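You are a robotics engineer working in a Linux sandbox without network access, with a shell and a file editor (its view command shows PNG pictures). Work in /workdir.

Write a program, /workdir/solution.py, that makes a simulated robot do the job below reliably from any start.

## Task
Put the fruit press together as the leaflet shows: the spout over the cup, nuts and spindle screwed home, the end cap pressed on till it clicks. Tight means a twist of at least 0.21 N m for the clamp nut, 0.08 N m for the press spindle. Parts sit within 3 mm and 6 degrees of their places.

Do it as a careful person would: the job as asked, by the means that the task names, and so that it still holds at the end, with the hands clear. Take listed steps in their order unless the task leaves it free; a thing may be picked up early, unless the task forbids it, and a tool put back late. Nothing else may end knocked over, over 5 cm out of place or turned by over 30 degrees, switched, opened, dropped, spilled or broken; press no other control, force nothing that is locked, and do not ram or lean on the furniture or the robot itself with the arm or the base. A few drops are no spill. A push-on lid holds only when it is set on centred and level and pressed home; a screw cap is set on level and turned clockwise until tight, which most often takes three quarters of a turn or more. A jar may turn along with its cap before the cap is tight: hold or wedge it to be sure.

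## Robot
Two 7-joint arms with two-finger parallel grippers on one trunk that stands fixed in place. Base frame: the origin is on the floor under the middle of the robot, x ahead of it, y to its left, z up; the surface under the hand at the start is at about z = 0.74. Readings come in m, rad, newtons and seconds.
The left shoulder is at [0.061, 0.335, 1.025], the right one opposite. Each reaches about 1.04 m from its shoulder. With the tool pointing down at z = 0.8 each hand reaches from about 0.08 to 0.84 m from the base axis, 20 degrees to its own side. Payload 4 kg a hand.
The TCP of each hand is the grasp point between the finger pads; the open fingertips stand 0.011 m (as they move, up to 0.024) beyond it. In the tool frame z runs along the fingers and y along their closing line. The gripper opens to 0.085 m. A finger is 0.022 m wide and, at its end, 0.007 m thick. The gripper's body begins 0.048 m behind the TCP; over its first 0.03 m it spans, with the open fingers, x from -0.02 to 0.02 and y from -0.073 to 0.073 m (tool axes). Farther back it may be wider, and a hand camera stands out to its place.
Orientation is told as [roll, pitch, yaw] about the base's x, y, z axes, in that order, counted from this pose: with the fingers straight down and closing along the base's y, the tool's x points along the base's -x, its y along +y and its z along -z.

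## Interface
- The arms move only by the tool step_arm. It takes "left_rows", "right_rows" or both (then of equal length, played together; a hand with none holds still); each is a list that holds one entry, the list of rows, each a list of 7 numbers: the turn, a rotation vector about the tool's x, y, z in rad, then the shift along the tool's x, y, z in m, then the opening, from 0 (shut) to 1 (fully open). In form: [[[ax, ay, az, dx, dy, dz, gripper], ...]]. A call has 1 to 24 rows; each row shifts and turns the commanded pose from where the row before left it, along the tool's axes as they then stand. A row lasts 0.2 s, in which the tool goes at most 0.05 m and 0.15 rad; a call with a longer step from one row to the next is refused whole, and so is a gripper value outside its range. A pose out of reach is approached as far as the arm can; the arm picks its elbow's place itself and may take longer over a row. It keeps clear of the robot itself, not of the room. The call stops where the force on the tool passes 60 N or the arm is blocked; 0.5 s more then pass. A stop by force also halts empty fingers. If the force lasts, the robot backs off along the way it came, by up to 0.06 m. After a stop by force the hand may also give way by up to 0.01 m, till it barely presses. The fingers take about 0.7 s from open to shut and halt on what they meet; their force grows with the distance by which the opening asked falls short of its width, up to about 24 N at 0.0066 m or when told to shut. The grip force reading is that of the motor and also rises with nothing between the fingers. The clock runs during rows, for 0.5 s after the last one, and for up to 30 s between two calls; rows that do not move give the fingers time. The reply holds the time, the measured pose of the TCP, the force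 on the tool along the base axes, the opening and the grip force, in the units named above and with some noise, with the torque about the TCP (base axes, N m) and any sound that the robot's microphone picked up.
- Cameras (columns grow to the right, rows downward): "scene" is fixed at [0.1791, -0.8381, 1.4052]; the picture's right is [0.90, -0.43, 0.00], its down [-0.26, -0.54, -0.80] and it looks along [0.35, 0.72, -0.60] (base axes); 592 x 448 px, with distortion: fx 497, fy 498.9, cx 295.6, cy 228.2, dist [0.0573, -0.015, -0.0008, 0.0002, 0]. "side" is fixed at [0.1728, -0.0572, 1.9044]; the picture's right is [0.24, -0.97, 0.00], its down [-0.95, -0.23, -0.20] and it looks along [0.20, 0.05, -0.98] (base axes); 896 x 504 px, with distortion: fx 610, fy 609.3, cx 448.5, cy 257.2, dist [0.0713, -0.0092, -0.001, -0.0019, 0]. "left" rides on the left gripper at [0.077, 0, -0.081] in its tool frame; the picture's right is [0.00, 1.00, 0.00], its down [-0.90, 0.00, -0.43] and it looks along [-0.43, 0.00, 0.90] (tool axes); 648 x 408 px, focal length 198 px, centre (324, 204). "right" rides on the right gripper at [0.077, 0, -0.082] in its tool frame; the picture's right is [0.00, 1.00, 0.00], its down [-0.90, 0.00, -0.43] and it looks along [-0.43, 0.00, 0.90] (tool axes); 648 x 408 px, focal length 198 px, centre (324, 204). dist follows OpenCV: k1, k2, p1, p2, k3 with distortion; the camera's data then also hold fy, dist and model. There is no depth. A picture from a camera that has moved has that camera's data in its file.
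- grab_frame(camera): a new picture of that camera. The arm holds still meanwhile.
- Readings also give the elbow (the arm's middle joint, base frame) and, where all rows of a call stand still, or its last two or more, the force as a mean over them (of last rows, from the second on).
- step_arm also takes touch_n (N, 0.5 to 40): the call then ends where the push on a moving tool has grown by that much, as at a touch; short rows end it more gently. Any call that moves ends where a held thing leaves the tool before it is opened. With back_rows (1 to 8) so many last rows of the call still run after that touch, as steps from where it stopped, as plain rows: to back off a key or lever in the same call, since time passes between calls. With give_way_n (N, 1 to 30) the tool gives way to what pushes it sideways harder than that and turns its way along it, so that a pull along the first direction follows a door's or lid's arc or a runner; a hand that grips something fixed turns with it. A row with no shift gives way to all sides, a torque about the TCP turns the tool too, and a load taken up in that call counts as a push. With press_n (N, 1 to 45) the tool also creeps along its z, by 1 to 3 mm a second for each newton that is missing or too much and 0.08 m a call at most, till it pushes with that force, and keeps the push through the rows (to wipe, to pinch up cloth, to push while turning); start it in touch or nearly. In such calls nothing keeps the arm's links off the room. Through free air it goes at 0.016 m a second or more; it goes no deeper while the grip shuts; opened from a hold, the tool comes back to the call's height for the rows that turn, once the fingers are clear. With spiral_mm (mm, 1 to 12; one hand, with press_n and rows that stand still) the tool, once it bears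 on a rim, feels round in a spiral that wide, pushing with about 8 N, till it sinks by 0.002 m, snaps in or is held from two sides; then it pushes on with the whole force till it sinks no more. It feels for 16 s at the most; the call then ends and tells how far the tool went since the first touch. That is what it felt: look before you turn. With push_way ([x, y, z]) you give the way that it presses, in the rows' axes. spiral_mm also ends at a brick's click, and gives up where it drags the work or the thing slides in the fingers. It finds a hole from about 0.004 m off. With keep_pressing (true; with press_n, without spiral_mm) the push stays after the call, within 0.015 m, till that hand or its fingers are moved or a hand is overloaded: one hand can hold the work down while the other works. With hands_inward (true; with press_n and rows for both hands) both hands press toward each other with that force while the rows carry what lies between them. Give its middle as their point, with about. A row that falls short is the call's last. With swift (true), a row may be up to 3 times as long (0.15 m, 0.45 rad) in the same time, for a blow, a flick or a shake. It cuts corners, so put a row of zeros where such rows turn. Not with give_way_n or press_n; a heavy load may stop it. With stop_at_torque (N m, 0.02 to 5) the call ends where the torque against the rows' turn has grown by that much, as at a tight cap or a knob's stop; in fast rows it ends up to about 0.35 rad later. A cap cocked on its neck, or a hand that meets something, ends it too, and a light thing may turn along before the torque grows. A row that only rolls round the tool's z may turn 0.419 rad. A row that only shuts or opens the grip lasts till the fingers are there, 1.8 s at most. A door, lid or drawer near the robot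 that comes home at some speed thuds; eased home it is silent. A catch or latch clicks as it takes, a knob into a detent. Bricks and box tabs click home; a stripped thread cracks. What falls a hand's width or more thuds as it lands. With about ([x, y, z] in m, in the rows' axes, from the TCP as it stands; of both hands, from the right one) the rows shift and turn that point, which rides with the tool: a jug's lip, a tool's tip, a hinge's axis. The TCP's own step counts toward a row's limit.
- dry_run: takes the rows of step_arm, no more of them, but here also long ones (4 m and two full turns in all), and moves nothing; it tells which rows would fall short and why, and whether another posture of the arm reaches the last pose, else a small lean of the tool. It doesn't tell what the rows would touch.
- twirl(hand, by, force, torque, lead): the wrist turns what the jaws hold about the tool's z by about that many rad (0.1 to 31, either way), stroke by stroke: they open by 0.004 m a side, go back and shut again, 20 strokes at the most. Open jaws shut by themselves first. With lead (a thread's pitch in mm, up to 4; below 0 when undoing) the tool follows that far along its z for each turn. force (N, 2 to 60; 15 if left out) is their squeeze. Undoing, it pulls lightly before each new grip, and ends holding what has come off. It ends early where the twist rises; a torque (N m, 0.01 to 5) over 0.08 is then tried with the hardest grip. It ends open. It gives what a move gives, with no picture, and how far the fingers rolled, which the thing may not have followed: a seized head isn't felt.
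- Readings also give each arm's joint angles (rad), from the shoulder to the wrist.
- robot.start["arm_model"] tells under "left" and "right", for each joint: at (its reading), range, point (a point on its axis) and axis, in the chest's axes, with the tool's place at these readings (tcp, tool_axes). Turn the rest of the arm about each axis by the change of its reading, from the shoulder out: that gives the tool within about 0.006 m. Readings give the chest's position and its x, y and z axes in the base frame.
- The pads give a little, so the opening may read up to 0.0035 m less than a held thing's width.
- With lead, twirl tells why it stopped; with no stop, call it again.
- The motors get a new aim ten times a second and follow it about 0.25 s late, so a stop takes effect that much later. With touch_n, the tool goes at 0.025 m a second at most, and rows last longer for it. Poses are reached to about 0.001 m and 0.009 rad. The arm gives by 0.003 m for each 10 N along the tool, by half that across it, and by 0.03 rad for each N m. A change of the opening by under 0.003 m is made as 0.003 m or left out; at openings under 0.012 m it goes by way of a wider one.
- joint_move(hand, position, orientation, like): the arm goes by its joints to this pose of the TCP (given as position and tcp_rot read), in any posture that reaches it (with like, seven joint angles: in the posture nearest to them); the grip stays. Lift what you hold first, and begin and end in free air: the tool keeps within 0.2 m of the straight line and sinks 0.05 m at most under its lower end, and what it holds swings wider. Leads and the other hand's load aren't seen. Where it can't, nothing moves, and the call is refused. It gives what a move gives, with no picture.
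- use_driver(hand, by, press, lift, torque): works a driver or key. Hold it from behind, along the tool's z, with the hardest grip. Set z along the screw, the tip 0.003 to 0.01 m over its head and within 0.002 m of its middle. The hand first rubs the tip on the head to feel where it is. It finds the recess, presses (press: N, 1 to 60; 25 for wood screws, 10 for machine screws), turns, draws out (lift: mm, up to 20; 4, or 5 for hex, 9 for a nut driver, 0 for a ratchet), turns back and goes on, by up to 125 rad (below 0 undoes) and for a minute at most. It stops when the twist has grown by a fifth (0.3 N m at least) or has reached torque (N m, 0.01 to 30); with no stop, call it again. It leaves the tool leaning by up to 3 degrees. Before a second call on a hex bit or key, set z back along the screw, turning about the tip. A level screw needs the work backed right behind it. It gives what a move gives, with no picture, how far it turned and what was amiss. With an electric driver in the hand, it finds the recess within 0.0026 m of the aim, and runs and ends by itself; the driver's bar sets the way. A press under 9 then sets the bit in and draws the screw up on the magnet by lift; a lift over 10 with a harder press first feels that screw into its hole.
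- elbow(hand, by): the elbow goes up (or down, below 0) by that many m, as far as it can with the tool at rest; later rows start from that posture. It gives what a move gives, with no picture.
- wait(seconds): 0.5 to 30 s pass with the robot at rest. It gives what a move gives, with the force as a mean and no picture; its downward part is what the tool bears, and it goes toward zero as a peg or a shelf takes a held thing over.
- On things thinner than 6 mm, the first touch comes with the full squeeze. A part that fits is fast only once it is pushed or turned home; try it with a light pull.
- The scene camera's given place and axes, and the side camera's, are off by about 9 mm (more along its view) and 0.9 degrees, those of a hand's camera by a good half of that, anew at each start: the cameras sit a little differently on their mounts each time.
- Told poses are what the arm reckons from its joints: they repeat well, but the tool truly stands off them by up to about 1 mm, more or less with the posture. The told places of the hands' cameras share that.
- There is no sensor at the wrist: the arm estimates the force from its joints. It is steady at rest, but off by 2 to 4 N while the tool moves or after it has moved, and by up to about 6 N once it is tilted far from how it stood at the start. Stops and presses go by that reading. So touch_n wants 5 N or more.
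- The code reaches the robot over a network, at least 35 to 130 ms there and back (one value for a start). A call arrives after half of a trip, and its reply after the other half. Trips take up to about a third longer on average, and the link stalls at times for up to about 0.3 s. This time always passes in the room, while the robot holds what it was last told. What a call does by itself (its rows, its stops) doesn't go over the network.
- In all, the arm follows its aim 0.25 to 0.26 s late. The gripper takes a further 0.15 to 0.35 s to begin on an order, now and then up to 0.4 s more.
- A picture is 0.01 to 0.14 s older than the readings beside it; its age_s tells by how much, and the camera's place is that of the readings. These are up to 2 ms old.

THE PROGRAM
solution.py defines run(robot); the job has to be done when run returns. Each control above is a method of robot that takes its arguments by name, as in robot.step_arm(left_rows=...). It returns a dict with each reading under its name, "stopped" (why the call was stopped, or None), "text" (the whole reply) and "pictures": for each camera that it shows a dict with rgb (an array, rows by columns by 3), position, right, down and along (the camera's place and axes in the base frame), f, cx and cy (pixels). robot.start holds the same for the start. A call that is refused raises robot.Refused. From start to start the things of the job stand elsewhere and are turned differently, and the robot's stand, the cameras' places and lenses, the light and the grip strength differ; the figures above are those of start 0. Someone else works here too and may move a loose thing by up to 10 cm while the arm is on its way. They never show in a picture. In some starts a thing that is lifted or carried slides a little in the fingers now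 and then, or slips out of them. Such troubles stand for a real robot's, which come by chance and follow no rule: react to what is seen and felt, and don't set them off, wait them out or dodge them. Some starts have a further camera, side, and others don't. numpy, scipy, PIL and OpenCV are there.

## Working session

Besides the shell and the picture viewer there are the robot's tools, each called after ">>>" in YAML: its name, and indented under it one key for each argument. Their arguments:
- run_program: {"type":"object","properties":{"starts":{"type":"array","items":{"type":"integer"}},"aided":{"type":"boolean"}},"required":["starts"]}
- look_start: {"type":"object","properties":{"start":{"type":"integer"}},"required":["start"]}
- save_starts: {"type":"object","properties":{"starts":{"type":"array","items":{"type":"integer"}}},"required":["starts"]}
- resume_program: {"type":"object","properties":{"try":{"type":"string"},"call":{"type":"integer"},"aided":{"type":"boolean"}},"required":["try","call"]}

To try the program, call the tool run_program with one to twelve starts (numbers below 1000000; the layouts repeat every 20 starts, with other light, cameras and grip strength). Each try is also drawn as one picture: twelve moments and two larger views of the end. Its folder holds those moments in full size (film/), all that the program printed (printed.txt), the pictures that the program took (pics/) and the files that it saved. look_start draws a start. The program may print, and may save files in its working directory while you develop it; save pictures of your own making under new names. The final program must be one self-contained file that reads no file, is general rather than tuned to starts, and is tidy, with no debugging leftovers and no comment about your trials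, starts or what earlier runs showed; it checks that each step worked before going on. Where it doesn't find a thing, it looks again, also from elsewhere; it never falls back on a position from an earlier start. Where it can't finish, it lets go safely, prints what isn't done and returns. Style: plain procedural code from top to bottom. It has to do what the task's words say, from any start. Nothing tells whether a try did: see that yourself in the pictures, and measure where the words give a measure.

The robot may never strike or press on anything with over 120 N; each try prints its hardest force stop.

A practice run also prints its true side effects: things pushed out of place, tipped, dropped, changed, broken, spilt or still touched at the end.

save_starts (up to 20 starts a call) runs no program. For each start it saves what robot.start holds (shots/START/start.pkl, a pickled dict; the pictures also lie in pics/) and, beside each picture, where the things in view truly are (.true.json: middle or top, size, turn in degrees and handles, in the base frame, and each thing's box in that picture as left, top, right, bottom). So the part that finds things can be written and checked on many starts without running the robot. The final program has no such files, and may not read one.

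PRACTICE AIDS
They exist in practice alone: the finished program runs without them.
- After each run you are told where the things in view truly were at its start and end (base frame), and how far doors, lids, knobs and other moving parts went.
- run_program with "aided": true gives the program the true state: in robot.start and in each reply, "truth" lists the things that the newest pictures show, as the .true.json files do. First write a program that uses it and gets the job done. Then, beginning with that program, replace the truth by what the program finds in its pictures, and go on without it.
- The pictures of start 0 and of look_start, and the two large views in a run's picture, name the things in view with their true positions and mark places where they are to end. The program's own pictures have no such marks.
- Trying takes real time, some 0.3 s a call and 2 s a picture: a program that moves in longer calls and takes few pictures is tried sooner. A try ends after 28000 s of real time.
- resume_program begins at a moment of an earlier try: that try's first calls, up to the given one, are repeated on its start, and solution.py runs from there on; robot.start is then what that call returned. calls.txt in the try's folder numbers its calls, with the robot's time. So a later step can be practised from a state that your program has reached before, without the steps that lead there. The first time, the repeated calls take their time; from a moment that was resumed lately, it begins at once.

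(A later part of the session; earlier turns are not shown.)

```bash
cd /workdir; mkdir -p v tools; cat > tools/m.py <<'EOF'
import pickle, json, numpy as np, cv2
def load(n): return pickle.load(open(f'/workdir/shots/{n}/start.pkl','rb'))
def truth(n): return json.load(open(f'/workdir/shots/{n}/pics/000_right.true.json'))['things']
def save(name,rgb): cv2.imwrite('/workdir/v/'+name, np.ascontiguousarray(rgb[...,::-1]))
EOF
python3 -c "
import sys; sys.path.insert(0,'tools')
from m import *
for n in range(20):
    s=load(n); print('---',n, list(s['pictures'].keys()), s['left_position'], s['right_position'], s['chest position'], {c:(p['rgb'].shape,p['f']) for c,p in s['pictures'].items()})
    for t in truth(n): print('   ',t['name'].ljust(15),t['centre'],t['size'],t['yaw'],t['tilt'],t['foot_top_z'])
" > v/all.txt; head -c 28000 v/all.txt
```

```text
--- 0 ['scene', 'right', 'left', 'side'] [0.4457, 0.1132, 1.0665] [0.439, -0.3198, 1.0652] [0.0, -0.0001, 1.0247] {'scene': ((448, 592, 3), 497.0), 'right': ((408, 648, 3), 198.4), 'left': ((408, 648, 3), 198.4), 'side': ((504, 896, 3), 610.0)}
    press base      [0.494, 0.021, 0.837] [0.21, 0.19, 0.195] 0.0 0 [0.74, 0.935]
    juice cup       [0.533, -0.388, 0.768] [0.052, 0.051, 0.036] 88.0 0 [0.75, 0.786]
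    juice tray      [0.572, 0.449, 0.763] [0.112, 0.14, 0.028] -4.0 9 [0.738, 0.789]
    press basket    [0.435, 0.264, 0.777] [0.084, 0.084, 0.055] -97.0 0 [0.75, 0.805]
    strainer disc   [0.407, 0.467, 0.756] [0.076, 0.076, 0.02] 173.0 10 [0.739, 0.773]
    plunger         [0.44, 0.373, 0.785] [0.075, 0.075, 0.07] 90.0 0 [0.75, 0.82]
    yoke bar        [0.609, -0.288, 0.758] [0.196, 0.034, 0.016] -92.0 0 [0.75, 0.766]
    hand wheel      [0.37, -0.301, 0.756] [0.057, 0.057, 0.012] -23.0 0 [0.75, 0.762]
    spacer sleeve   [0.583, -0.476, 0.77] [0.022, 0.022, 0.06] 154.0 0 [0.74, 0.8]
    thick washer    [0.355, -0.221, 0.752] [0.024, 0.024, 0.008] 8.0 51 [0.739, 0.765]
    spacer sleeve   [0.538, -0.241, 0.78] [0.022, 0.022, 0.06] 88.0 0 [0.75, 0.81]
    thick washer    [0.47, -0.239, 0.754] [0.024, 0.024, 0.008] 88.0 0 [0.75, 0.758]
    press spindle   [0.536, -0.311, 0.787] [0.028, 0.028, 0.073] 88.0 0 [0.751, 0.823]
    end cap         [0.442, -0.285, 0.759] [0.018, 0.018, 0.018] 163.0 0 [0.75, 0.768]
    clamp nut       [0.386, -0.441, 0.749] [0.032, 0.032, 0.019] -122.0 0 [0.74, 0.759]
    clamp nut       [0.586, -0.136, 0.751] [0.032, 0.032, 0.019] -130.0 12 [0.737, 0.765]
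--- 1 ['scene', 'right', 'left', 'side'] [0.5408, -0.0498, 1.0735] [0.4642, -0.4214, 1.0137] [-0.0001, -0.0, 1.0247] {'scene': ((448, 592, 3), 595.9), 'right': ((408, 648, 3), 198.4), 'left': ((408, 648, 3), 198.4), 'side': ((504, 896, 3), 617.9)}
    press base      [0.483, -0.027, 0.837] [0.21, 0.19, 0.195] -2.0 0 [0.74, 0.935]
    juice cup       [0.485, -0.442, 0.768] [0.052, 0.051, 0.036] -14.0 0 [0.75, 0.786]
    juice tray      [0.596, 0.308, 0.764] [0.112, 0.14, 0.028] 73.0 0 [0.75, 0.778]
    press basket    [0.557, 0.153, 0.777] [0.084, 0.084, 0.055] -160.0 0 [0.75, 0.805]
    strainer disc   [0.326, 0.136, 0.76] [0.076, 0.076, 0.02] 92.0 0 [0.75, 0.77]
    plunger         [0.351, 0.291, 0.785] [0.075, 0.075, 0.07] 52.0 0 [0.75, 0.82]
    yoke bar        [0.579, -0.393, 0.758] [0.196, 0.034, 0.016] 88.0 0 [0.75, 0.766]
    hand wheel      [0.46, -0.558, 0.746] [0.057, 0.057, 0.012] -143.0 0 [0.74, 0.752]
    spacer sleeve   [0.478, -0.242, 0.78] [0.022, 0.022, 0.06] 178.0 0 [0.75, 0.81]
    thick washer    [0.316, -0.433, 0.749] [0.024, 0.024, 0.008] 29.0 33 [0.737, 0.761]
    spacer sleeve   [0.501, -0.302, 0.78] [0.022, 0.022, 0.06] -156.0 0 [0.75, 0.81]
    thick washer    [0.454, -0.301, 0.754] [0.024, 0.024, 0.008] 110.0 0 [0.75, 0.758]
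    press spindle   [0.501, -0.352, 0.787] [0.028, 0.028, 0.073] 92.0 0 [0.751, 0.823]
    end cap         [0.402, -0.33, 0.759] [0.018, 0.018, 0.018] -163.0 0 [0.75, 0.768]
    clamp nut       [0.576, -0.214, 0.759] [0.032, 0.032, 0.019] -68.0 0 [0.75, 0.769]
    clamp nut       [0.28, -0.359, 0.749] [0.032, 0.032, 0.019] -97.0 0 [0.74, 0.759]
--- 2 ['scene', 'right', 'left', 'side'] [0.4093, 0.2096, 1.0982] [0.5333, -0.1042, 1.003] [0.0, 0.0, 1.0248] {'scene': ((448, 592, 3), 404.9), 'right': ((408, 648, 3), 198.4), 'left': ((408, 648, 3), 198.4), 'side': ((504, 896, 3), 675.6)}
    press base      [0.443, 0.144, 0.837] [0.21, 0.19, 0.195] -89.0 0 [0.74, 0.935]
    juice cup       [0.438, -0.242, 0.768] [0.052, 0.051, 0.036] 90.0 0 [0.75, 0.786]
    juice tray      [0.473, 0.58, 0.764] [0.112, 0.14, 0.028] -130.0 0 [0.75, 0.778]
    press basket    [0.498, 0.413, 0.777] [0.084, 0.084, 0.055] 113.0 0 [0.75, 0.805]
    strainer disc   [0.334, 0.417, 0.76] [0.076, 0.076, 0.02] 86.0 0 [0.75, 0.77]
    plunger         [0.309, 0.525, 0.785] [0.075, 0.075, 0.07] 7.0 0 [0.75, 0.82]
    yoke bar        [0.51, -0.14, 0.758] [0.196, 0.034, 0.016] -90.0 0 [0.75, 0.766]
    hand wheel      [0.385, -0.366, 0.746] [0.057, 0.057, 0.012] 174.0 0 [0.74, 0.752]
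    spacer sleeve   [0.272, 0.226, 0.77] [0.022, 0.022, 0.06] -11.0 0 [0.74, 0.8]
    thick washer    [0.301, 0.285, 0.744] [0.024, 0.024, 0.008] 169.0 0 [0.74, 0.748]
    spacer sleeve   [0.438, -0.095, 0.78] [0.022, 0.022, 0.06] 90.0 0 [0.75, 0.81]
    thick washer    [0.378, -0.086, 0.754] [0.024, 0.024, 0.008] 81.0 0 [0.75, 0.758]
    press spindle   [0.454, -0.135, 0.764] [0.028, 0.028, 0.073] -49.0 90 [0.75, 0.778]
    end cap         [0.399, -0.189, 0.759] [0.018, 0.018, 0.018] 35.0 0 [0.75, 0.768]
    clamp nut       [0.283, -0.167, 0.759] [0.032, 0.032, 0.019] 170.0 0 [0.75, 0.769]
    clamp nut       [0.235, -0.229, 0.749] [0.032, 0.032, 0.019] 14.0 0 [0.74, 0.759]
--- 3 ['scene', 'right', 'left', 'side'] [0.4985, 0.2137, 1.0251] [0.5026, -0.2914, 1.0213] [0.0001, -0.0001, 1.0246] {'scene': ((448, 592, 3), 484.4), 'right': ((408, 648, 3), 198.4), 'left': ((408, 648, 3), 198.4), 'side': ((504, 896, 3), 516.2)}
    press base      [0.545, 0.045, 0.837] [0.21, 0.19, 0.195] -96.0 0 [0.74, 0.935]
    juice cup       [0.539, -0.336, 0.768] [0.052, 0.051, 0.036] 90.0 0 [0.75, 0.786]
    juice tray      [0.647, 0.427, 0.762] [0.112, 0.14, 0.028] 172.0 12 [0.736, 0.789]
    press basket    [0.6, 0.275, 0.777] [0.084, 0.084, 0.055] 102.0 0 [0.75, 0.805]
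    strainer disc   [0.423, 0.302, 0.76] [0.076, 0.076, 0.02] 69.0 0 [0.75, 0.77]
    plunger         [0.408, 0.45, 0.785] [0.075, 0.075, 0.07] 49.0 0 [0.75, 0.82]
    yoke bar        [0.607, -0.273, 0.758] [0.196, 0.034, 0.016] 97.0 0 [0.75, 0.766]
    hand wheel      [0.357, -0.341, 0.756] [0.057, 0.057, 0.012] -93.0 21 [0.739, 0.772]
    spacer sleeve   [0.408, -0.094, 0.78] [0.022, 0.022, 0.06] 51.0 0 [0.75, 0.81]
    thick washer    [0.335, -0.237, 0.744] [0.024, 0.024, 0.008] 5.0 0 [0.74, 0.748]
    spacer sleeve   [0.539, -0.189, 0.78] [0.022, 0.022, 0.06] 90.0 0 [0.75, 0.81]
    thick washer    [0.471, -0.189, 0.754] [0.024, 0.024, 0.008] 90.0 0 [0.75, 0.758]
    press spindle   [0.512, -0.229, 0.764] [0.028, 0.028, 0.073] -121.0 90 [0.75, 0.778]
    end cap         [0.459, -0.256, 0.759] [0.018, 0.018, 0.018] 90.0 0 [0.75, 0.768]
    clamp nut       [0.411, -0.422, 0.749] [0.032, 0.032, 0.019] -62.0 0 [0.74, 0.759]
    clamp nut       [0.394, 0.062, 0.749] [0.032, 0.032, 0.019] 173.0 0 [0.74, 0.759]
--- 4 ['scene', 'right', 'left', 'side'] [0.4359, 0.1464, 1.0711] [0.4563, -0.2952, 1.0714] [-0.0003, -0.0002, 1.0248] {'scene': ((448, 592, 3), 407.2), 'right': ((408, 648, 3), 198.4), 'left': ((408, 648, 3), 198.4), 'side': ((504, 896, 3), 675.6)}
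    press base      [0.44, 0.096, 0.837] [0.21, 0.19, 0.195] -156.0 0 [0.74, 0.935]
    juice cup       [0.488, -0.292, 0.768] [0.052, 0.051, 0.036] 90.0 0 [0.75, 0.786]
    juice tray      [0.602, 0.495, 0.763] [0.112, 0.14, 0.028] -115.0 10 [0.734, 0.792]
    press basket    [0.498, 0.307, 0.777] [0.084, 0.084, 0.055] -157.0 0 [0.75, 0.805]
    strainer disc   [0.338, 0.313, 0.76] [0.076, 0.076, 0.02] -50.0 0 [0.75, 0.77]
    plunger         [0.357, 0.46, 0.785] [0.075, 0.075, 0.07] 3.0 0 [0.75, 0.82]
    yoke bar        [0.56, -0.19, 0.758] [0.196, 0.034, 0.016] -90.0 0 [0.75, 0.766]
    hand wheel      [0.474, -0.405, 0.746] [0.057, 0.057, 0.012] 103.0 0 [0.74, 0.752]
    spacer sleeve   [0.38, -0.259, 0.78] [0.022, 0.022, 0.06] -26.0 0 [0.75, 0.81]
    thick washer    [0.709, -0.268, 0.744] [0.024, 0.024, 0.008] 66.0 0 [0.74, 0.748]
    spacer sleeve   [0.47, -0.14, 0.78] [0.022, 0.022, 0.06] -147.0 0 [0.75, 0.81]
    thick washer    [0.42, -0.145, 0.754] [0.024, 0.024, 0.008] 90.0 0 [0.75, 0.758]
    press spindle   [0.449, -0.212, 0.764] [0.028, 0.028, 0.073] 97.0 90 [0.75, 0.778]
    end cap         [0.496, -0.182, 0.759] [0.018, 0.018, 0.018] -167.0 0 [0.75, 0.768]
    clamp nut       [0.321, -0.145, 0.759] [0.032, 0.032, 0.019] -142.0 0 [0.75, 0.769]
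    clamp nut       [0.287, -0.281, 0.749] [0.032, 0.032, 0.019] -127.0 0 [0.74, 0.759]
--- 5 ['scene', 'right', 'left', 'side'] [0.4427, 0.1248, 1.0561] [0.4638, -0.2838, 1.0115] [0.0, -0.0, 1.0247] {'scene': ((448, 592, 3), 582.3), 'right': ((408, 648, 3), 198.4), 'left': ((408, 648, 3), 198.4), 'side': ((504, 896, 3), 662.0)}
    press base      [0.569, 0.102, 0.837] [0.21, 0.19, 0.195] -89.0 0 [0.74, 0.935]
    juice cup       [0.588, -0.292, 0.768] [0.052, 0.051, 0.036] 90.0 0 [0.75, 0.786]
    juice tray      [0.699, 0.491, 0.76] [0.112, 0.14, 0.028] 65.0 10 [0.731, 0.789]
    press basket    [0.656, 0.289, 0.777] [0.084, 0.084, 0.055] -54.0 0 [0.75, 0.805]
    strainer disc   [0.434, 0.29, 0.76] [0.076, 0.076, 0.02] 24.0 0 [0.75, 0.77]
    plunger         [0.447, 0.438, 0.785] [0.075, 0.075, 0.07] -93.0 0 [0.75, 0.82]
    yoke bar        [0.66, -0.19, 0.758] [0.196, 0.034, 0.016] -90.0 0 [0.75, 0.766]
    hand wheel      [0.468, -0.336, 0.754] [0.057, 0.057, 0.012] 73.0 18 [0.738, 0.771]
    spacer sleeve   [0.435, -0.011, 0.77] [0.022, 0.022, 0.06] -99.0 0 [0.74, 0.8]
    thick washer    [0.404, -0.293, 0.751] [0.024, 0.024, 0.008] 152.0 49 [0.737, 0.765]
    spacer sleeve   [0.584, -0.131, 0.78] [0.022, 0.022, 0.06] 126.0 0 [0.75, 0.81]
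    thick washer    [0.489, -0.157, 0.754] [0.024, 0.024, 0.008] 153.0 0 [0.75, 0.758]
    press spindle   [0.525, -0.248, 0.764] [0.028, 0.028, 0.073] -4.0 90 [0.747, 0.78]
    end cap         [0.508, -0.212, 0.759] [0.018, 0.018, 0.018] 90.0 0 [0.75, 0.768]
    clamp nut       [0.389, 0.137, 0.749] [0.032, 0.032, 0.019] -82.0 0 [0.74, 0.759]
    clamp nut       [0.387, -0.142, 0.749] [0.032, 0.032, 0.019] -40.0 0 [0.74, 0.759]
--- 6 ['scene', 'right', 'left', 'side'] [0.4366, 0.1436, 1.0773] [0.4306, -0.161, 1.0907] [-0.0001, 0.0001, 1.0249] {'scene': ((448, 592, 3), 446.5), 'right': ((408, 648, 3), 198.4), 'left': ((408, 648, 3), 198.4), 'side': ((504, 896, 3), 675.6)}
    press base      [0.49, 0.098, 0.837] [0.21, 0.19, 0.195] -88.0 0 [0.74, 0.935]
    juice cup       [0.468, -0.284, 0.768] [0.052, 0.051, 0.036] -130.0 0 [0.75, 0.786]
    juice tray      [0.339, 0.521, 0.762] [0.112, 0.14, 0.028] 95.0 10 [0.737, 0.787]
    press basket    [0.537, 0.299, 0.777] [0.084, 0.084, 0.055] 46.0 0 [0.75, 0.805]
    strainer disc   [0.321, 0.096, 0.75] [0.076, 0.076, 0.02] 111.0 0 [0.74, 0.76]
    plunger         [0.365, 0.403, 0.785] [0.075, 0.075, 0.07] -173.0 0 [0.75, 0.82]
    yoke bar        [0.56, -0.19, 0.758] [0.196, 0.034, 0.016] -90.0 0 [0.75, 0.766]
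    hand wheel      [0.474, -0.418, 0.746] [0.057, 0.057, 0.012] 137.0 0 [0.74, 0.752]
    spacer sleeve   [0.583, -0.065, 0.78] [0.022, 0.022, 0.06] 56.0 0 [0.75, 0.81]
    thick washer    [0.532, -0.045, 0.751] [0.024, 0.024, 0.008] -119.0 44 [0.737, 0.764]
    spacer sleeve   [0.436, -0.13, 0.78] [0.022, 0.022, 0.06] 153.0 0 [0.75, 0.81]
    thick washer    [0.393, -0.135, 0.754] [0.024, 0.024, 0.008] 100.0 0 [0.75, 0.758]
    press spindle   [0.438, -0.172, 0.764] [0.028, 0.028, 0.073] 11.0 90 [0.75, 0.778]
    end cap         [0.484, -0.184, 0.759] [0.018, 0.018, 0.018] -93.0 0 [0.75, 0.768]
    clamp nut       [0.338, -0.139, 0.759] [0.032, 0.032, 0.019] -87.0 0 [0.75, 0.769]
    clamp nut       [0.298, -0.2, 0.753] [0.032, 0.032, 0.019] -55.0 45 [0.731, 0.776]
--- 7 ['scene', 'right', 'left', 'side'] [0.4494, 0.0969, 1.0367] [0.4841, -0.3982, 0.9939] [-0.0, 0.0001, 1.0247] {'scene': ((448, 592, 3), 595.9), 'right': ((408, 648, 3), 198.4), 'left': ((408, 648, 3), 198.4), 'side': ((504, 896, 3), 675.6)}
    press base      [0.492, 0.017, 0.837] [0.21, 0.19, 0.195] -96.0 0 [0.74, 0.935]
    juice cup       [0.488, -0.392, 0.768] [0.052, 0.051, 0.036] 90.0 0 [0.75, 0.786]
    juice tray      [0.506, 0.458, 0.759] [0.112, 0.14, 0.028] -150.0 10 [0.731, 0.788]
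    press basket    [0.556, 0.233, 0.777] [0.084, 0.084, 0.055] -105.0 0 [0.75, 0.805]
    strainer disc   [0.33, 0.258, 0.76] [0.076, 0.076, 0.02] 66.0 0 [0.75, 0.77]
    plunger         [0.36, 0.394, 0.785] [0.075, 0.075, 0.07] -170.0 0 [0.75, 0.82]
    yoke bar        [0.56, -0.29, 0.758] [0.196, 0.034, 0.016] -90.0 0 [0.75, 0.766]
    hand wheel      [0.306, -0.276, 0.756] [0.057, 0.057, 0.012] 83.0 21 [0.739, 0.772]
    spacer sleeve   [0.346, -0.055, 0.77] [0.022, 0.022, 0.06] 110.0 0 [0.74, 0.8]
    thick washer    [0.346, 0.046, 0.744] [0.024, 0.024, 0.008] -32.0 0 [0.74, 0.748]
    spacer sleeve   [0.488, -0.245, 0.78] [0.022, 0.022, 0.06] 90.0 0 [0.75, 0.81]
    thick washer    [0.399, -0.249, 0.754] [0.024, 0.024, 0.008] 165.0 0 [0.75, 0.758]
    press spindle   [0.461, -0.302, 0.764] [0.028, 0.028, 0.073] 15.0 90 [0.75, 0.778]
    end cap         [0.393, -0.292, 0.759] [0.018, 0.018, 0.018] 122.0 0 [0.75, 0.768]
    clamp nut       [0.292, 0.025, 0.749] [0.032, 0.032, 0.019] 110.0 0 [0.74, 0.759]
    clamp nut       [0.382, -0.457, 0.749] [0.032, 0.032, 0.019] 172.0 0 [0.74, 0.759]
--- 8 ['scene', 'right', 'left', 'side'] [0.5001, 0.2123, 1.0132] [0.4933, -0.2284, 1.0279] [0.0, -0.0, 1.0248] {'scene': ((448, 592, 3), 551.7), 'right': ((408, 648, 3), 198.4), 'left': ((408, 648, 3), 198.4), 'side': ((504, 896, 3), 511.7)}
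    press base      [0.458, 0.091, 0.837] [0.21, 0.19, 0.195] -87.0 0 [0.74, 0.935]
    juice cup       [0.488, -0.292, 0.768] [0.052, 0.051, 0.036] 90.0 0 [0.75, 0.786]
    juice tray      [0.547, 0.442, 0.764] [0.112, 0.14, 0.028] -20.0 0 [0.75, 0.778]
    press basket    [0.566, 0.268, 0.776] [0.084, 0.084, 0.055] 102.0 12 [0.737, 0.815]
    strainer disc   [0.356, 0.343, 0.76] [0.076, 0.076, 0.02] -176.0 0 [0.75, 0.77]
    plunger         [0.38, 0.477, 0.785] [0.075, 0.075, 0.07] -88.0 0 [0.75, 0.82]
    yoke bar        [0.56, -0.19, 0.758] [0.196, 0.034, 0.016] -90.0 0 [0.75, 0.766]
    hand wheel      [0.315, -0.259, 0.756] [0.057, 0.057, 0.012] 46.0 0 [0.75, 0.762]
    spacer sleeve   [0.305, -0.013, 0.77] [0.022, 0.022, 0.06] -75.0 0 [0.74, 0.8]
    thick washer    [0.468, -0.398, 0.744] [0.024, 0.024, 0.008] -12.0 0 [0.74, 0.748]
    spacer sleeve   [0.441, -0.216, 0.78] [0.022, 0.022, 0.06] 0.0 0 [0.75, 0.81]
    thick washer    [0.462, -0.139, 0.754] [0.024, 0.024, 0.008] 162.0 0 [0.75, 0.758]
    press spindle   [0.488, -0.215, 0.787] [0.028, 0.028, 0.073] 90.0 0 [0.751, 0.823]
    end cap         [0.506, -0.154, 0.759] [0.018, 0.018, 0.018] 99.0 0 [0.75, 0.768]
    clamp nut       [0.389, -0.108, 0.759] [0.032, 0.032, 0.019] -166.0 0 [0.75, 0.769]
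    clamp nut       [0.316, 0.05, 0.749] [0.032, 0.032, 0.019] -114.0 0 [0.74, 0.759]
--- 9 ['scene', 'right', 'left', 'side'] [0.4534, 0.0765, 1.0854] [0.4328, -0.328, 1.0968] [0.0, 0.0, 1.0249] {'scene': ((448, 592, 3), 469.7), 'right': ((408, 648, 3), 198.4), 'left': ((408, 648, 3), 198.4), 'side': ((504, 896, 3), 675.6)}
    press base      [0.419, 0.063, 0.837] [0.21, 0.19, 0.195] -13.0 0 [0.74, 0.935]
    juice cup       [0.488, -0.342, 0.768] [0.052, 0.051, 0.036] 90.0 0 [0.75, 0.786]
    juice tray      [0.561, 0.42, 0.764] [0.112, 0.14, 0.028] -86.0 0 [0.75, 0.778]
    press basket    [0.537, 0.262, 0.777] [0.084, 0.084, 0.055] -101.0 0 [0.75, 0.805]
    strainer disc   [0.389, 0.265, 0.76] [0.076, 0.076, 0.02] 61.0 0 [0.75, 0.77]
    plunger         [0.382, 0.417, 0.785] [0.075, 0.075, 0.07] 87.0 0 [0.75, 0.82]
    yoke bar        [0.56, -0.24, 0.758] [0.196, 0.034, 0.016] -90.0 0 [0.75, 0.766]
    hand wheel      [0.395, -0.383, 0.755] [0.057, 0.057, 0.012] -109.0 20 [0.737, 0.773]
    spacer sleeve   [0.602, -0.078, 0.77] [0.022, 0.022, 0.06] -37.0 0 [0.74, 0.8]
    thick washer    [0.312, -0.426, 0.744] [0.024, 0.024, 0.008] -48.0 0 [0.74, 0.748]
    spacer sleeve   [0.506, -0.184, 0.78] [0.022, 0.022, 0.06] -83.0 0 [0.75, 0.81]
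    thick washer    [0.422, -0.184, 0.754] [0.024, 0.024, 0.008] -103.0 0 [0.75, 0.758]
    press spindle   [0.458, -0.285, 0.764] [0.028, 0.028, 0.073] -134.0 90 [0.747, 0.78]
    end cap         [0.412, -0.289, 0.759] [0.018, 0.018, 0.018] -124.0 0 [0.75, 0.768]
    clamp nut       [0.484, -0.089, 0.751] [0.032, 0.032, 0.019] -73.0 13 [0.738, 0.765]
    clamp nut       [0.342, -0.271, 0.759] [0.032, 0.032, 0.019] 67.0 0 [0.75, 0.769]
--- 10 ['scene', 'right', 'left', 'side'] [0.45, 0.0948, 1.0438] [0.4684, -0.2754, 1.0471] [-0.0, 0.0001, 1.025] {'scene': ((448, 592, 3), 471.2), 'right': ((408, 648, 3), 198.4), 'left': ((408, 648, 3), 198.4), 'side': ((504, 896, 3), 562.2)}
    press base      [0.53, 0.028, 0.837] [0.21, 0.19, 0.195] -91.0 0 [0.74, 0.935]
    juice cup       [0.538, -0.342, 0.768] [0.052, 0.051, 0.036] 90.0 0 [0.75, 0.786]
    juice tray      [0.609, 0.436, 0.764] [0.112, 0.14, 0.028] -133.0 0 [0.75, 0.778]
    press basket    [0.587, 0.285, 0.777] [0.084, 0.084, 0.055] 91.0 0 [0.75, 0.805]
    strainer disc   [0.485, 0.278, 0.76] [0.076, 0.076, 0.02] 97.0 0 [0.75, 0.77]
    plunger         [0.41, 0.45, 0.785] [0.075, 0.075, 0.07] 134.0 0 [0.75, 0.82]
    yoke bar        [0.605, -0.282, 0.758] [0.196, 0.034, 0.016] -94.0 0 [0.75, 0.766]
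    hand wheel      [0.379, -0.337, 0.756] [0.057, 0.057, 0.012] 73.0 0 [0.75, 0.762]
    spacer sleeve   [0.353, -0.407, 0.77] [0.022, 0.022, 0.06] -147.0 0 [0.74, 0.8]
    thick washer    [0.343, 0.014, 0.744] [0.024, 0.024, 0.008] 57.0 0 [0.74, 0.748]
    spacer sleeve   [0.538, -0.195, 0.78] [0.022, 0.022, 0.06] 90.0 0 [0.75, 0.81]
    thick washer    [0.47, -0.195, 0.754] [0.024, 0.024, 0.008] 90.0 0 [0.75, 0.758]
    press spindle   [0.538, -0.265, 0.787] [0.028, 0.028, 0.073] 90.0 0 [0.751, 0.823]
    end cap         [0.481, -0.237, 0.759] [0.018, 0.018, 0.018] 151.0 0 [0.75, 0.768]
    clamp nut       [0.381, 0.106, 0.749] [0.032, 0.032, 0.019] -77.0 0 [0.74, 0.759]
    clamp nut       [0.385, -0.169, 0.759] [0.032, 0.032, 0.019] 24.0 0 [0.75, 0.769]
--- 11 ['scene', 'right', 'left', 'side'] [0.4433, 0.1216, 1.0693] [0.4198, -0.189, 1.0964] [0.0001, 0.0001, 1.0248] {'scene': ((448, 592, 3), 451.0), 'right': ((408, 648, 3), 198.4), 'left': ((408, 648, 3), 198.4), 'side': ((504, 896, 3), 585.8)}
    press base      [0.435, 0.09, 0.837] [0.21, 0.19, 0.195] -88.0 0 [0.74, 0.935]
    juice cup       [0.438, -0.292, 0.768] [0.052, 0.051, 0.036] 90.0 0 [0.75, 0.786]
    juice tray      [0.475, 0.541, 0.762] [0.112, 0.14, 0.028] -10.0 8 [0.737, 0.788]
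    press basket    [0.51, 0.282, 0.777] [0.084, 0.084, 0.055] 58.0 0 [0.75, 0.805]
    strainer disc   [0.259, 0.187, 0.75] [0.076, 0.076, 0.02] 73.0 0 [0.74, 0.76]
    plunger         [0.3, 0.477, 0.785] [0.075, 0.075, 0.07] 1.0 0 [0.75, 0.82]
    yoke bar        [0.51, -0.19, 0.758] [0.196, 0.034, 0.016] -90.0 0 [0.75, 0.766]
    hand wheel      [0.325, -0.346, 0.752] [0.057, 0.057, 0.012] 52.0 13 [0.737, 0.767]
    spacer sleeve   [0.408, -0.103, 0.78] [0.022, 0.022, 0.06] 18.0 0 [0.75, 0.81]
    thick washer    [0.495, -0.318, 0.754] [0.024, 0.024, 0.008] 50.0 0 [0.75, 0.758]
    spacer sleeve   [0.408, -0.163, 0.78] [0.022, 0.022, 0.06] -40.0 0 [0.75, 0.81]
    thick washer    [0.35, -0.157, 0.754] [0.024, 0.024, 0.008] 97.0 0 [0.75, 0.758]
    press spindle   [0.403, -0.223, 0.764] [0.028, 0.028, 0.073] 179.0 90 [0.747, 0.78]
    end cap         [0.357, -0.229, 0.759] [0.018, 0.018, 0.018] 1.0 0 [0.75, 0.768]
    clamp nut       [0.259, -0.062, 0.759] [0.032, 0.032, 0.019] -144.0 0 [0.75, 0.769]
    clamp nut       [0.242, 0.044, 0.749] [0.032, 0.032, 0.019] -99.0 0 [0.74, 0.759]
--- 12 ['scene', 'right', 'left', 'side'] [0.4944, 0.2258, 1.0584] [0.4264, -0.1723, 1.0997] [0.0, 0.0, 1.0247] {'scene': ((448, 592, 3), 442.9), 'right': ((408, 648, 3), 198.4), 'left': ((408, 648, 3), 198.4), 'side': ((504, 896, 3), 675.6)}
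    press base      [0.456, 0.037, 0.837] [0.21, 0.19, 0.195] 2.0 0 [0.74, 0.935]
    juice cup       [0.447, -0.327, 0.768] [0.052, 0.051, 0.036] 92.0 0 [0.75, 0.786]
    juice tray      [0.542, 0.476, 0.759] [0.112, 0.14, 0.028] 89.0 8 [0.733, 0.786]
    press basket    [0.534, 0.338, 0.777] [0.084, 0.084, 0.055] 60.0 0 [0.75, 0.805]
    strainer disc   [0.33, 0.333, 0.76] [0.076, 0.076, 0.02] 153.0 0 [0.75, 0.77]
    plunger         [0.368, 0.46, 0.785] [0.075, 0.075, 0.07] 127.0 0 [0.75, 0.82]
    yoke bar        [0.514, -0.223, 0.758] [0.196, 0.034, 0.016] -88.0 0 [0.75, 0.766]
    hand wheel      [0.273, -0.423, 0.746] [0.057, 0.057, 0.012] -5.0 0 [0.74, 0.752]
    spacer sleeve   [0.458, -0.425, 0.77] [0.022, 0.022, 0.06] 174.0 0 [0.74, 0.8]
    thick washer    [0.27, 0.135, 0.744] [0.024, 0.024, 0.008] -43.0 0 [0.74, 0.748]
    spacer sleeve   [0.441, -0.181, 0.78] [0.022, 0.022, 0.06] 92.0 0 [0.75, 0.81]
    thick washer    [0.346, -0.184, 0.754] [0.024, 0.024, 0.008] 179.0 0 [0.75, 0.758]
    press spindle   [0.396, -0.187, 0.764] [0.028, 0.028, 0.073] 34.0 90 [0.75, 0.778]
    end cap         [0.363, -0.251, 0.759] [0.018, 0.018, 0.018] 92.0 0 [0.75, 0.768]
    clamp nut       [0.254, -0.28, 0.751] [0.032, 0.032, 0.019] -152.0 13 [0.737, 0.765]
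    clamp nut       [0.262, -0.029, 0.749] [0.032, 0.032, 0.019] -141.0 0 [0.74, 0.759]
--- 13 ['scene', 'right', 'left', 'side'] [0.4498, 0.0968, 1.053] [0.4677, -0.2764, 1.0824] [-0.0001, -0.0001, 1.0248] {'scene': ((448, 592, 3), 595.9), 'right': ((408, 648, 3), 198.4), 'left': ((408, 648, 3), 198.4), 'side': ((504, 896, 3), 609.9)}
    press base      [0.433, 0.101, 0.837] [0.21, 0.19, 0.195] 95.0 0 [0.74, 0.935]
    juice cup       [0.488, -0.292, 0.768] [0.052, 0.051, 0.036] 90.0 0 [0.75, 0.786]
    juice tray      [0.587, 0.522, 0.762] [0.112, 0.14, 0.028] 68.0 11 [0.733, 0.791]
    press basket    [0.539, 0.341, 0.777] [0.084, 0.084, 0.055] 92.0 0 [0.75, 0.805]
    strainer disc   [0.329, 0.314, 0.76] [0.076, 0.076, 0.02] 60.0 0 [0.75, 0.77]
    plunger         [0.37, 0.452, 0.785] [0.075, 0.075, 0.07] 123.0 0 [0.75, 0.82]
    yoke bar        [0.56, -0.19, 0.758] [0.196, 0.034, 0.016] -90.0 0 [0.75, 0.766]
    hand wheel      [0.413, -0.402, 0.746] [0.057, 0.057, 0.012] -100.0 0 [0.74, 0.752]
    spacer sleeve   [0.578, 0.232, 0.77] [0.022, 0.022, 0.06] -156.0 0 [0.74, 0.8]
    thick washer    [0.318, -0.278, 0.754] [0.024, 0.024, 0.008] 160.0 0 [0.75, 0.758]
    spacer sleeve   [0.489, -0.178, 0.78] [0.022, 0.022, 0.06] -49.0 0 [0.75, 0.81]
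    thick washer    [0.391, -0.165, 0.754] [0.024, 0.024, 0.008] -120.0 0 [0.75, 0.758]
    press spindle   [0.461, -0.232, 0.764] [0.028, 0.028, 0.073] -46.0 90 [0.75, 0.778]
    end cap         [0.408, -0.212, 0.759] [0.018, 0.018, 0.018] 90.0 0 [0.75, 0.768]
    clamp nut       [0.319, -0.342, 0.753] [0.032, 0.032, 0.019] 77.0 31 [0.736, 0.769]
    clamp nut       [0.498, -0.384, 0.749] [0.032, 0.032, 0.019] 65.0 0 [0.74, 0.759]
--- 14 ['scene', 'right', 'left', 'side'] [0.4481, 0.103, 1.1023] [0.4752, -0.2641, 1.0129] [0.0001, -0.0001, 1.0249] {'scene': ((448, 592, 3), 517.3), 'right': ((408, 648, 3), 198.4), 'left': ((408, 648, 3), 198.4), 'side': ((504, 896, 3), 472.8)}
    press base      [0.553, 0.095, 0.837] [0.21, 0.19, 0.195] -95.0 0 [0.74, 0.935]
    juice cup       [0.588, -0.292, 0.768] [0.052, 0.051, 0.036] 90.0 0 [0.75, 0.786]
    juice tray      [0.643, 0.512, 0.764] [0.112, 0.14, 0.028] 5.0 0 [0.75, 0.778]
    press basket    [0.661, 0.327, 0.777] [0.084, 0.084, 0.055] -4.0 0 [0.75, 0.805]
    strainer disc   [0.539, 0.323, 0.76] [0.076, 0.076, 0.02] -49.0 0 [0.75, 0.77]
    plunger         [0.468, 0.479, 0.785] [0.075, 0.075, 0.07] -26.0 0 [0.75, 0.82]
    yoke bar        [0.66, -0.19, 0.758] [0.196, 0.034, 0.016] -90.0 0 [0.75, 0.766]
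    hand wheel      [0.421, -0.395, 0.746] [0.057, 0.057, 0.012] 140.0 0 [0.74, 0.752]
    spacer sleeve   [0.413, 0.072, 0.77] [0.022, 0.022, 0.06] -85.0 0 [0.74, 0.8]
    thick washer    [0.507, -0.371, 0.744] [0.024, 0.024, 0.008] -25.0 0 [0.74, 0.748]
    spacer sleeve   [0.588, -0.145, 0.78] [0.022, 0.022, 0.06] 90.0 0 [0.75, 0.81]
    thick washer    [0.491, -0.175, 0.754] [0.024, 0.024, 0.008] 45.0 0 [0.75, 0.758]
    press spindle   [0.567, -0.187, 0.764] [0.028, 0.028, 0.073] 7.0 90 [0.75, 0.778]
    end cap         [0.527, -0.237, 0.759] [0.018, 0.018, 0.018] -36.0 0 [0.75, 0.768]
    clamp nut       [0.477, -0.062, 0.759] [0.032, 0.032, 0.019] 99.0 0 [0.75, 0.769]
    clamp nut       [0.623, -0.375, 0.749] [0.032, 0.032, 0.019] -58.0 0 [0.74, 0.759]
--- 15 ['scene', 'right', 'left', 'side'] [0.5167, 0.168, 1.0081] [0.4025, -0.2225, 1.0983] [0.0001, 0.0001, 1.0248] {'scene': ((448, 592, 3), 497.7), 'right': ((408, 648, 3), 198.4), 'left': ((408, 648, 3), 198.4), 'side': ((504, 896, 3), 666.6)}
    press base      [0.55, 0.036, 0.837] [0.21, 0.19, 0.195] -97.0 0 [0.74, 0.935]
    juice cup       [0.538, -0.342, 0.768] [0.052, 0.051, 0.036] 90.0 0 [0.75, 0.786]
    juice tray      [0.617, 0.468, 0.763] [0.112, 0.14, 0.028] 20.0 10 [0.735, 0.791]
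    press basket    [0.623, 0.252, 0.777] [0.084, 0.084, 0.055] 2.0 0 [0.75, 0.805]
    strainer disc   [0.368, 0.143, 0.75] [0.076, 0.076, 0.02] -113.0 0 [0.74, 0.76]
    plunger         [0.421, 0.368, 0.785] [0.075, 0.075, 0.07] 27.0 0 [0.75, 0.82]
    yoke bar        [0.61, -0.24, 0.758] [0.196, 0.034, 0.016] -90.0 0 [0.75, 0.766]
    hand wheel      [0.356, -0.329, 0.756] [0.057, 0.057, 0.012] 102.0 21 [0.738, 0.773]
    spacer sleeve   [0.406, -0.422, 0.75] [0.022, 0.022, 0.06] 2.0 90 [0.736, 0.765]
    thick washer    [0.332, 0.055, 0.744] [0.024, 0.024, 0.008] 162.0 0 [0.74, 0.748]
    spacer sleeve   [0.458, -0.208, 0.78] [0.022, 0.022, 0.06] 51.0 0 [0.75, 0.81]
    thick washer    [0.443, -0.254, 0.754] [0.024, 0.024, 0.008] 46.0 0 [0.75, 0.758]
    press spindle   [0.538, -0.265, 0.787] [0.028, 0.028, 0.073] 90.0 0 [0.751, 0.823]
    end cap         [0.484, -0.26, 0.759] [0.018, 0.018, 0.018] -107.0 0 [0.75, 0.768]
    clamp nut       [0.546, -0.412, 0.749] [0.032, 0.032, 0.019] -98.0 0 [0.74, 0.759]
    clamp nut       [0.394, -0.014, 0.749] [0.032, 0.032, 0.019] 165.0 0 [0.74, 0.759]
--- 16 ['scene', 'right', 'left', 'side'] [0.5007, 0.2104, 1.0471] [0.5356, -0.3274, 0.9983] [-0.0001, -0.0, 1.0248] {'scene': ((448, 592, 3), 424.0), 'right': ((408, 648, 3), 198.4), 'left': ((408, 648, 3), 198.4), 'side': ((504, 896, 3), 675.6)}
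    press base      [0.412, 0.083, 0.837] [0.21, 0.19, 0.195] -87.0 0 [0.74, 0.935]
    juice cup       [0.418, -0.291, 0.768] [0.052, 0.051, 0.036] -28.0 0 [0.75, 0.786]
    juice tray      [0.513, 0.525, 0.761] [0.112, 0.14, 0.028] 36.0 8 [0.735, 0.788]
    press basket    [0.485, 0.307, 0.777] [0.084, 0.084, 0.055] -35.0 0 [0.75, 0.805]
    strainer disc   [0.274, 0.291, 0.76] [0.076, 0.076, 0.02] 116.0 0 [0.75, 0.77]
    plunger         [0.304, 0.454, 0.785] [0.075, 0.075, 0.07] 90.0 0 [0.75, 0.82]
    yoke bar        [0.51, -0.19, 0.758] [0.196, 0.034, 0.016] -90.0 0 [0.75, 0.766]
    hand wheel      [0.325, -0.291, 0.756] [0.057, 0.057, 0.012] -9.0 0 [0.75, 0.762]
    spacer sleeve   [0.369, -0.055, 0.78] [0.022, 0.022, 0.06] -11.0 0 [0.75, 0.81]
    thick washer    [0.236, -0.286, 0.744] [0.024, 0.024, 0.008] -37.0 0 [0.74, 0.748]
    spacer sleeve   [0.443, -0.175, 0.78] [0.022, 0.022, 0.06] -98.0 0 [0.75, 0.81]
    thick washer    [0.352, -0.166, 0.754] [0.024, 0.024, 0.008] -74.0 0 [0.75, 0.758]
    press spindle   [0.438, -0.215, 0.787] [0.028, 0.028, 0.073] 90.0 0 [0.751, 0.823]
    end cap         [0.358, -0.212, 0.759] [0.018, 0.018, 0.018] 90.0 0 [0.75, 0.768]
    clamp nut       [0.27, 0.096, 0.749] [0.032, 0.032, 0.019] 171.0 0 [0.74, 0.759]
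    clamp nut       [0.229, -0.004, 0.749] [0.032, 0.032, 0.019] 87.0 0 [0.74, 0.759]
--- 17 ['scene', 'right', 'left', 'side'] [0.4978, 0.2175, 1.0283] [0.4802, -0.2543, 1.0091] [-0.0001, 0.0001, 1.0247] {'scene': ((448, 592, 3), 559.2), 'right': ((408, 648, 3), 198.4), 'left': ((408, 648, 3), 198.4), 'side': ((504, 896, 3), 675.6)}
    press base      [0.492, 0.142, 0.837] [0.21, 0.19, 0.195] 107.0 0 [0.74, 0.935]
    juice cup       [0.538, -0.242, 0.768] [0.052, 0.051, 0.036] 90.0 0 [0.75, 0.786]
    juice tray      [0.651, 0.579, 0.759] [0.112, 0.14, 0.028] 172.0 9 [0.732, 0.786]
    press basket    [0.593, 0.397, 0.777] [0.084, 0.084, 0.055] -37.0 0 [0.7
```

```bash
cd /workdir; tail -c 4500 v/all.txt; python3 -c "
import sys; sys.path.insert(0,'tools')
from m import *
s=load(0)
p=s['pictures']['side']['rgb']
save('a.png',cv2.resize(p[0:340,180:720],None,fx=3,fy=3,interpolation=cv2.INTER_CUBIC))
s=load(2)
p=s['pictures']['side']['rgb']
save('b.png',cv2.resize(p,None,fx=2,fy=2,interpolation=cv2.INTER_CUBIC))
"
```

```text
ce cup       [0.538, -0.242, 0.768] [0.052, 0.051, 0.036] 90.0 0 [0.75, 0.786]
    juice tray      [0.651, 0.579, 0.759] [0.112, 0.14, 0.028] 172.0 9 [0.732, 0.786]
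    press basket    [0.593, 0.397, 0.777] [0.084, 0.084, 0.055] -37.0 0 [0.75, 0.805]
    strainer disc   [0.395, 0.388, 0.76] [0.076, 0.076, 0.02] -4.0 0 [0.75, 0.77]
    plunger         [0.42, 0.529, 0.785] [0.075, 0.075, 0.07] 90.0 0 [0.75, 0.82]
    yoke bar        [0.61, -0.14, 0.758] [0.196, 0.034, 0.016] -90.0 0 [0.75, 0.766]
    hand wheel      [0.502, -0.368, 0.746] [0.057, 0.057, 0.012] -96.0 0 [0.74, 0.752]
    spacer sleeve   [0.652, 0.082, 0.77] [0.022, 0.022, 0.06] -106.0 0 [0.74, 0.8]
    thick washer    [0.708, -0.243, 0.744] [0.024, 0.024, 0.008] 177.0 0 [0.74, 0.748]
    spacer sleeve   [0.538, -0.095, 0.78] [0.022, 0.022, 0.06] 90.0 0 [0.75, 0.81]
    thick washer    [0.499, -0.085, 0.754] [0.024, 0.024, 0.008] -100.0 0 [0.75, 0.758]
    press spindle   [0.454, -0.129, 0.764] [0.028, 0.028, 0.073] 11.0 90 [0.75, 0.778]
    end cap         [0.479, -0.174, 0.759] [0.018, 0.018, 0.018] -6.0 0 [0.75, 0.768]
    clamp nut       [0.429, -0.339, 0.749] [0.032, 0.032, 0.019] 70.0 0 [0.74, 0.759]
    clamp nut       [0.416, -0.264, 0.759] [0.032, 0.032, 0.019] -131.0 0 [0.75, 0.769]
--- 18 ['scene', 'right', 'left', 'side'] [0.4413, 0.129, 1.0671] [0.5265, -0.3408, 1.0143] [0.0, -0.0, 1.0247] {'scene': ((448, 592, 3), 503.9), 'right': ((408, 648, 3), 198.4), 'left': ((408, 648, 3), 198.4), 'side': ((504, 896, 3), 653.9)}
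    press base      [0.441, 0.046, 0.837] [0.21, 0.19, 0.195] -75.0 0 [0.74, 0.935]
    juice cup       [0.438, -0.342, 0.768] [0.052, 0.051, 0.036] 90.0 0 [0.75, 0.786]
    juice tray      [0.47, 0.545, 0.76] [0.112, 0.14, 0.028] 146.0 10 [0.73, 0.789]
    press basket    [0.516, 0.287, 0.777] [0.084, 0.084, 0.055] 173.0 0 [0.75, 0.805]
    strainer disc   [0.281, 0.5, 0.76] [0.076, 0.076, 0.02] 175.0 0 [0.75, 0.77]
    plunger         [0.315, 0.398, 0.785] [0.075, 0.075, 0.07] 89.0 0 [0.75, 0.82]
    yoke bar        [0.51, -0.24, 0.758] [0.196, 0.034, 0.016] -90.0 0 [0.75, 0.766]
    hand wheel      [0.438, -0.135, 0.756] [0.057, 0.057, 0.012] -79.0 0 [0.75, 0.762]
    spacer sleeve   [0.243, -0.338, 0.77] [0.022, 0.022, 0.06] 27.0 0 [0.74, 0.8]
    thick washer    [0.713, -0.222, 0.744] [0.024, 0.024, 0.008] -25.0 0 [0.74, 0.748]
    spacer sleeve   [0.438, -0.195, 0.78] [0.022, 0.022, 0.06] 90.0 0 [0.75, 0.81]
    thick washer    [0.392, -0.219, 0.754] [0.024, 0.024, 0.008] -165.0 0 [0.75, 0.758]
    press spindle   [0.418, -0.291, 0.764] [0.028, 0.028, 0.073] 157.0 90 [0.75, 0.778]
    end cap         [0.358, -0.262, 0.759] [0.018, 0.018, 0.018] 90.0 0 [0.75, 0.768]
    clamp nut       [0.265, -0.143, 0.759] [0.032, 0.032, 0.019] -85.0 0 [0.75, 0.769]
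    clamp nut       [0.282, -0.046, 0.749] [0.032, 0.032, 0.019] -63.0 0 [0.74, 0.759]
--- 19 ['scene', 'right', 'left', 'side'] [0.5005, 0.2122, 1.0451] [0.4444, -0.1187, 1.0549] [-0.0001, 0.0001, 1.0248] {'scene': ((448, 592, 3), 480.0), 'right': ((408, 648, 3), 198.4), 'left': ((408, 648, 3), 198.4), 'side': ((504, 896, 3), 675.6)}
    press base      [0.621, 0.162, 0.837] [0.21, 0.19, 0.195] -82.0 0 [0.74, 0.935]
    juice cup       [0.638, -0.242, 0.768] [0.052, 0.051, 0.036] 90.0 0 [0.75, 0.786]
    juice tray      [0.715, 0.506, 0.764] [0.112, 0.14, 0.028] -170.0 0 [0.75, 0.778]
    press basket    [0.693, 0.365, 0.777] [0.084, 0.084, 0.055] 89.0 0 [0.75, 0.805]
    strainer disc   [0.572, 0.356, 0.76] [0.076, 0.076, 0.02] 57.0 0 [0.75, 0.77]
    plunger         [0.522, 0.555, 0.785] [0.075, 0.075, 0.07] -144.0 0 [0.75, 0.82]
    yoke bar        [0.71, -0.14, 0.758] [0.196, 0.034, 0.016] -90.0 0 [0.75, 0.766]
    hand wheel      [0.489, -0.127, 0.756] [0.057, 0.057, 0.012] -37.0 0 [0.75, 0.762]
    spacer sleeve   [0.553, -0.306, 0.77] [0.022, 0.022, 0.06] -18.0 0 [0.74, 0.8]
    thick washer    [0.436, -0.311, 0.744] [0.024, 0.024, 0.008] -103.0 0 [0.74, 0.748]
    spacer sleeve   [0.638, -0.095, 0.78] [0.022, 0.022, 0.06] 90.0 0 [0.75, 0.81]
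    thick washer    [0.556, -0.199, 0.754] [0.024, 0.024, 0.008] -174.0 0 [0.75, 0.758]
    press spindle   [0.638, -0.165, 0.787] [0.028, 0.028, 0.073] 90.0 0 [0.751, 0.823]
    end cap         [0.563, -0.148, 0.759] [0.018, 0.018, 0.018] 41.0 0 [0.75, 0.768]
    clamp nut       [0.514, 0.011, 0.751] [0.032, 0.032, 0.019] 169.0 13 [0.738, 0.765]
    clamp nut       [0.475, 0.176, 0.749] [0.032, 0.032, 0.019] 52.0 0 [0.74, 0.759]
```

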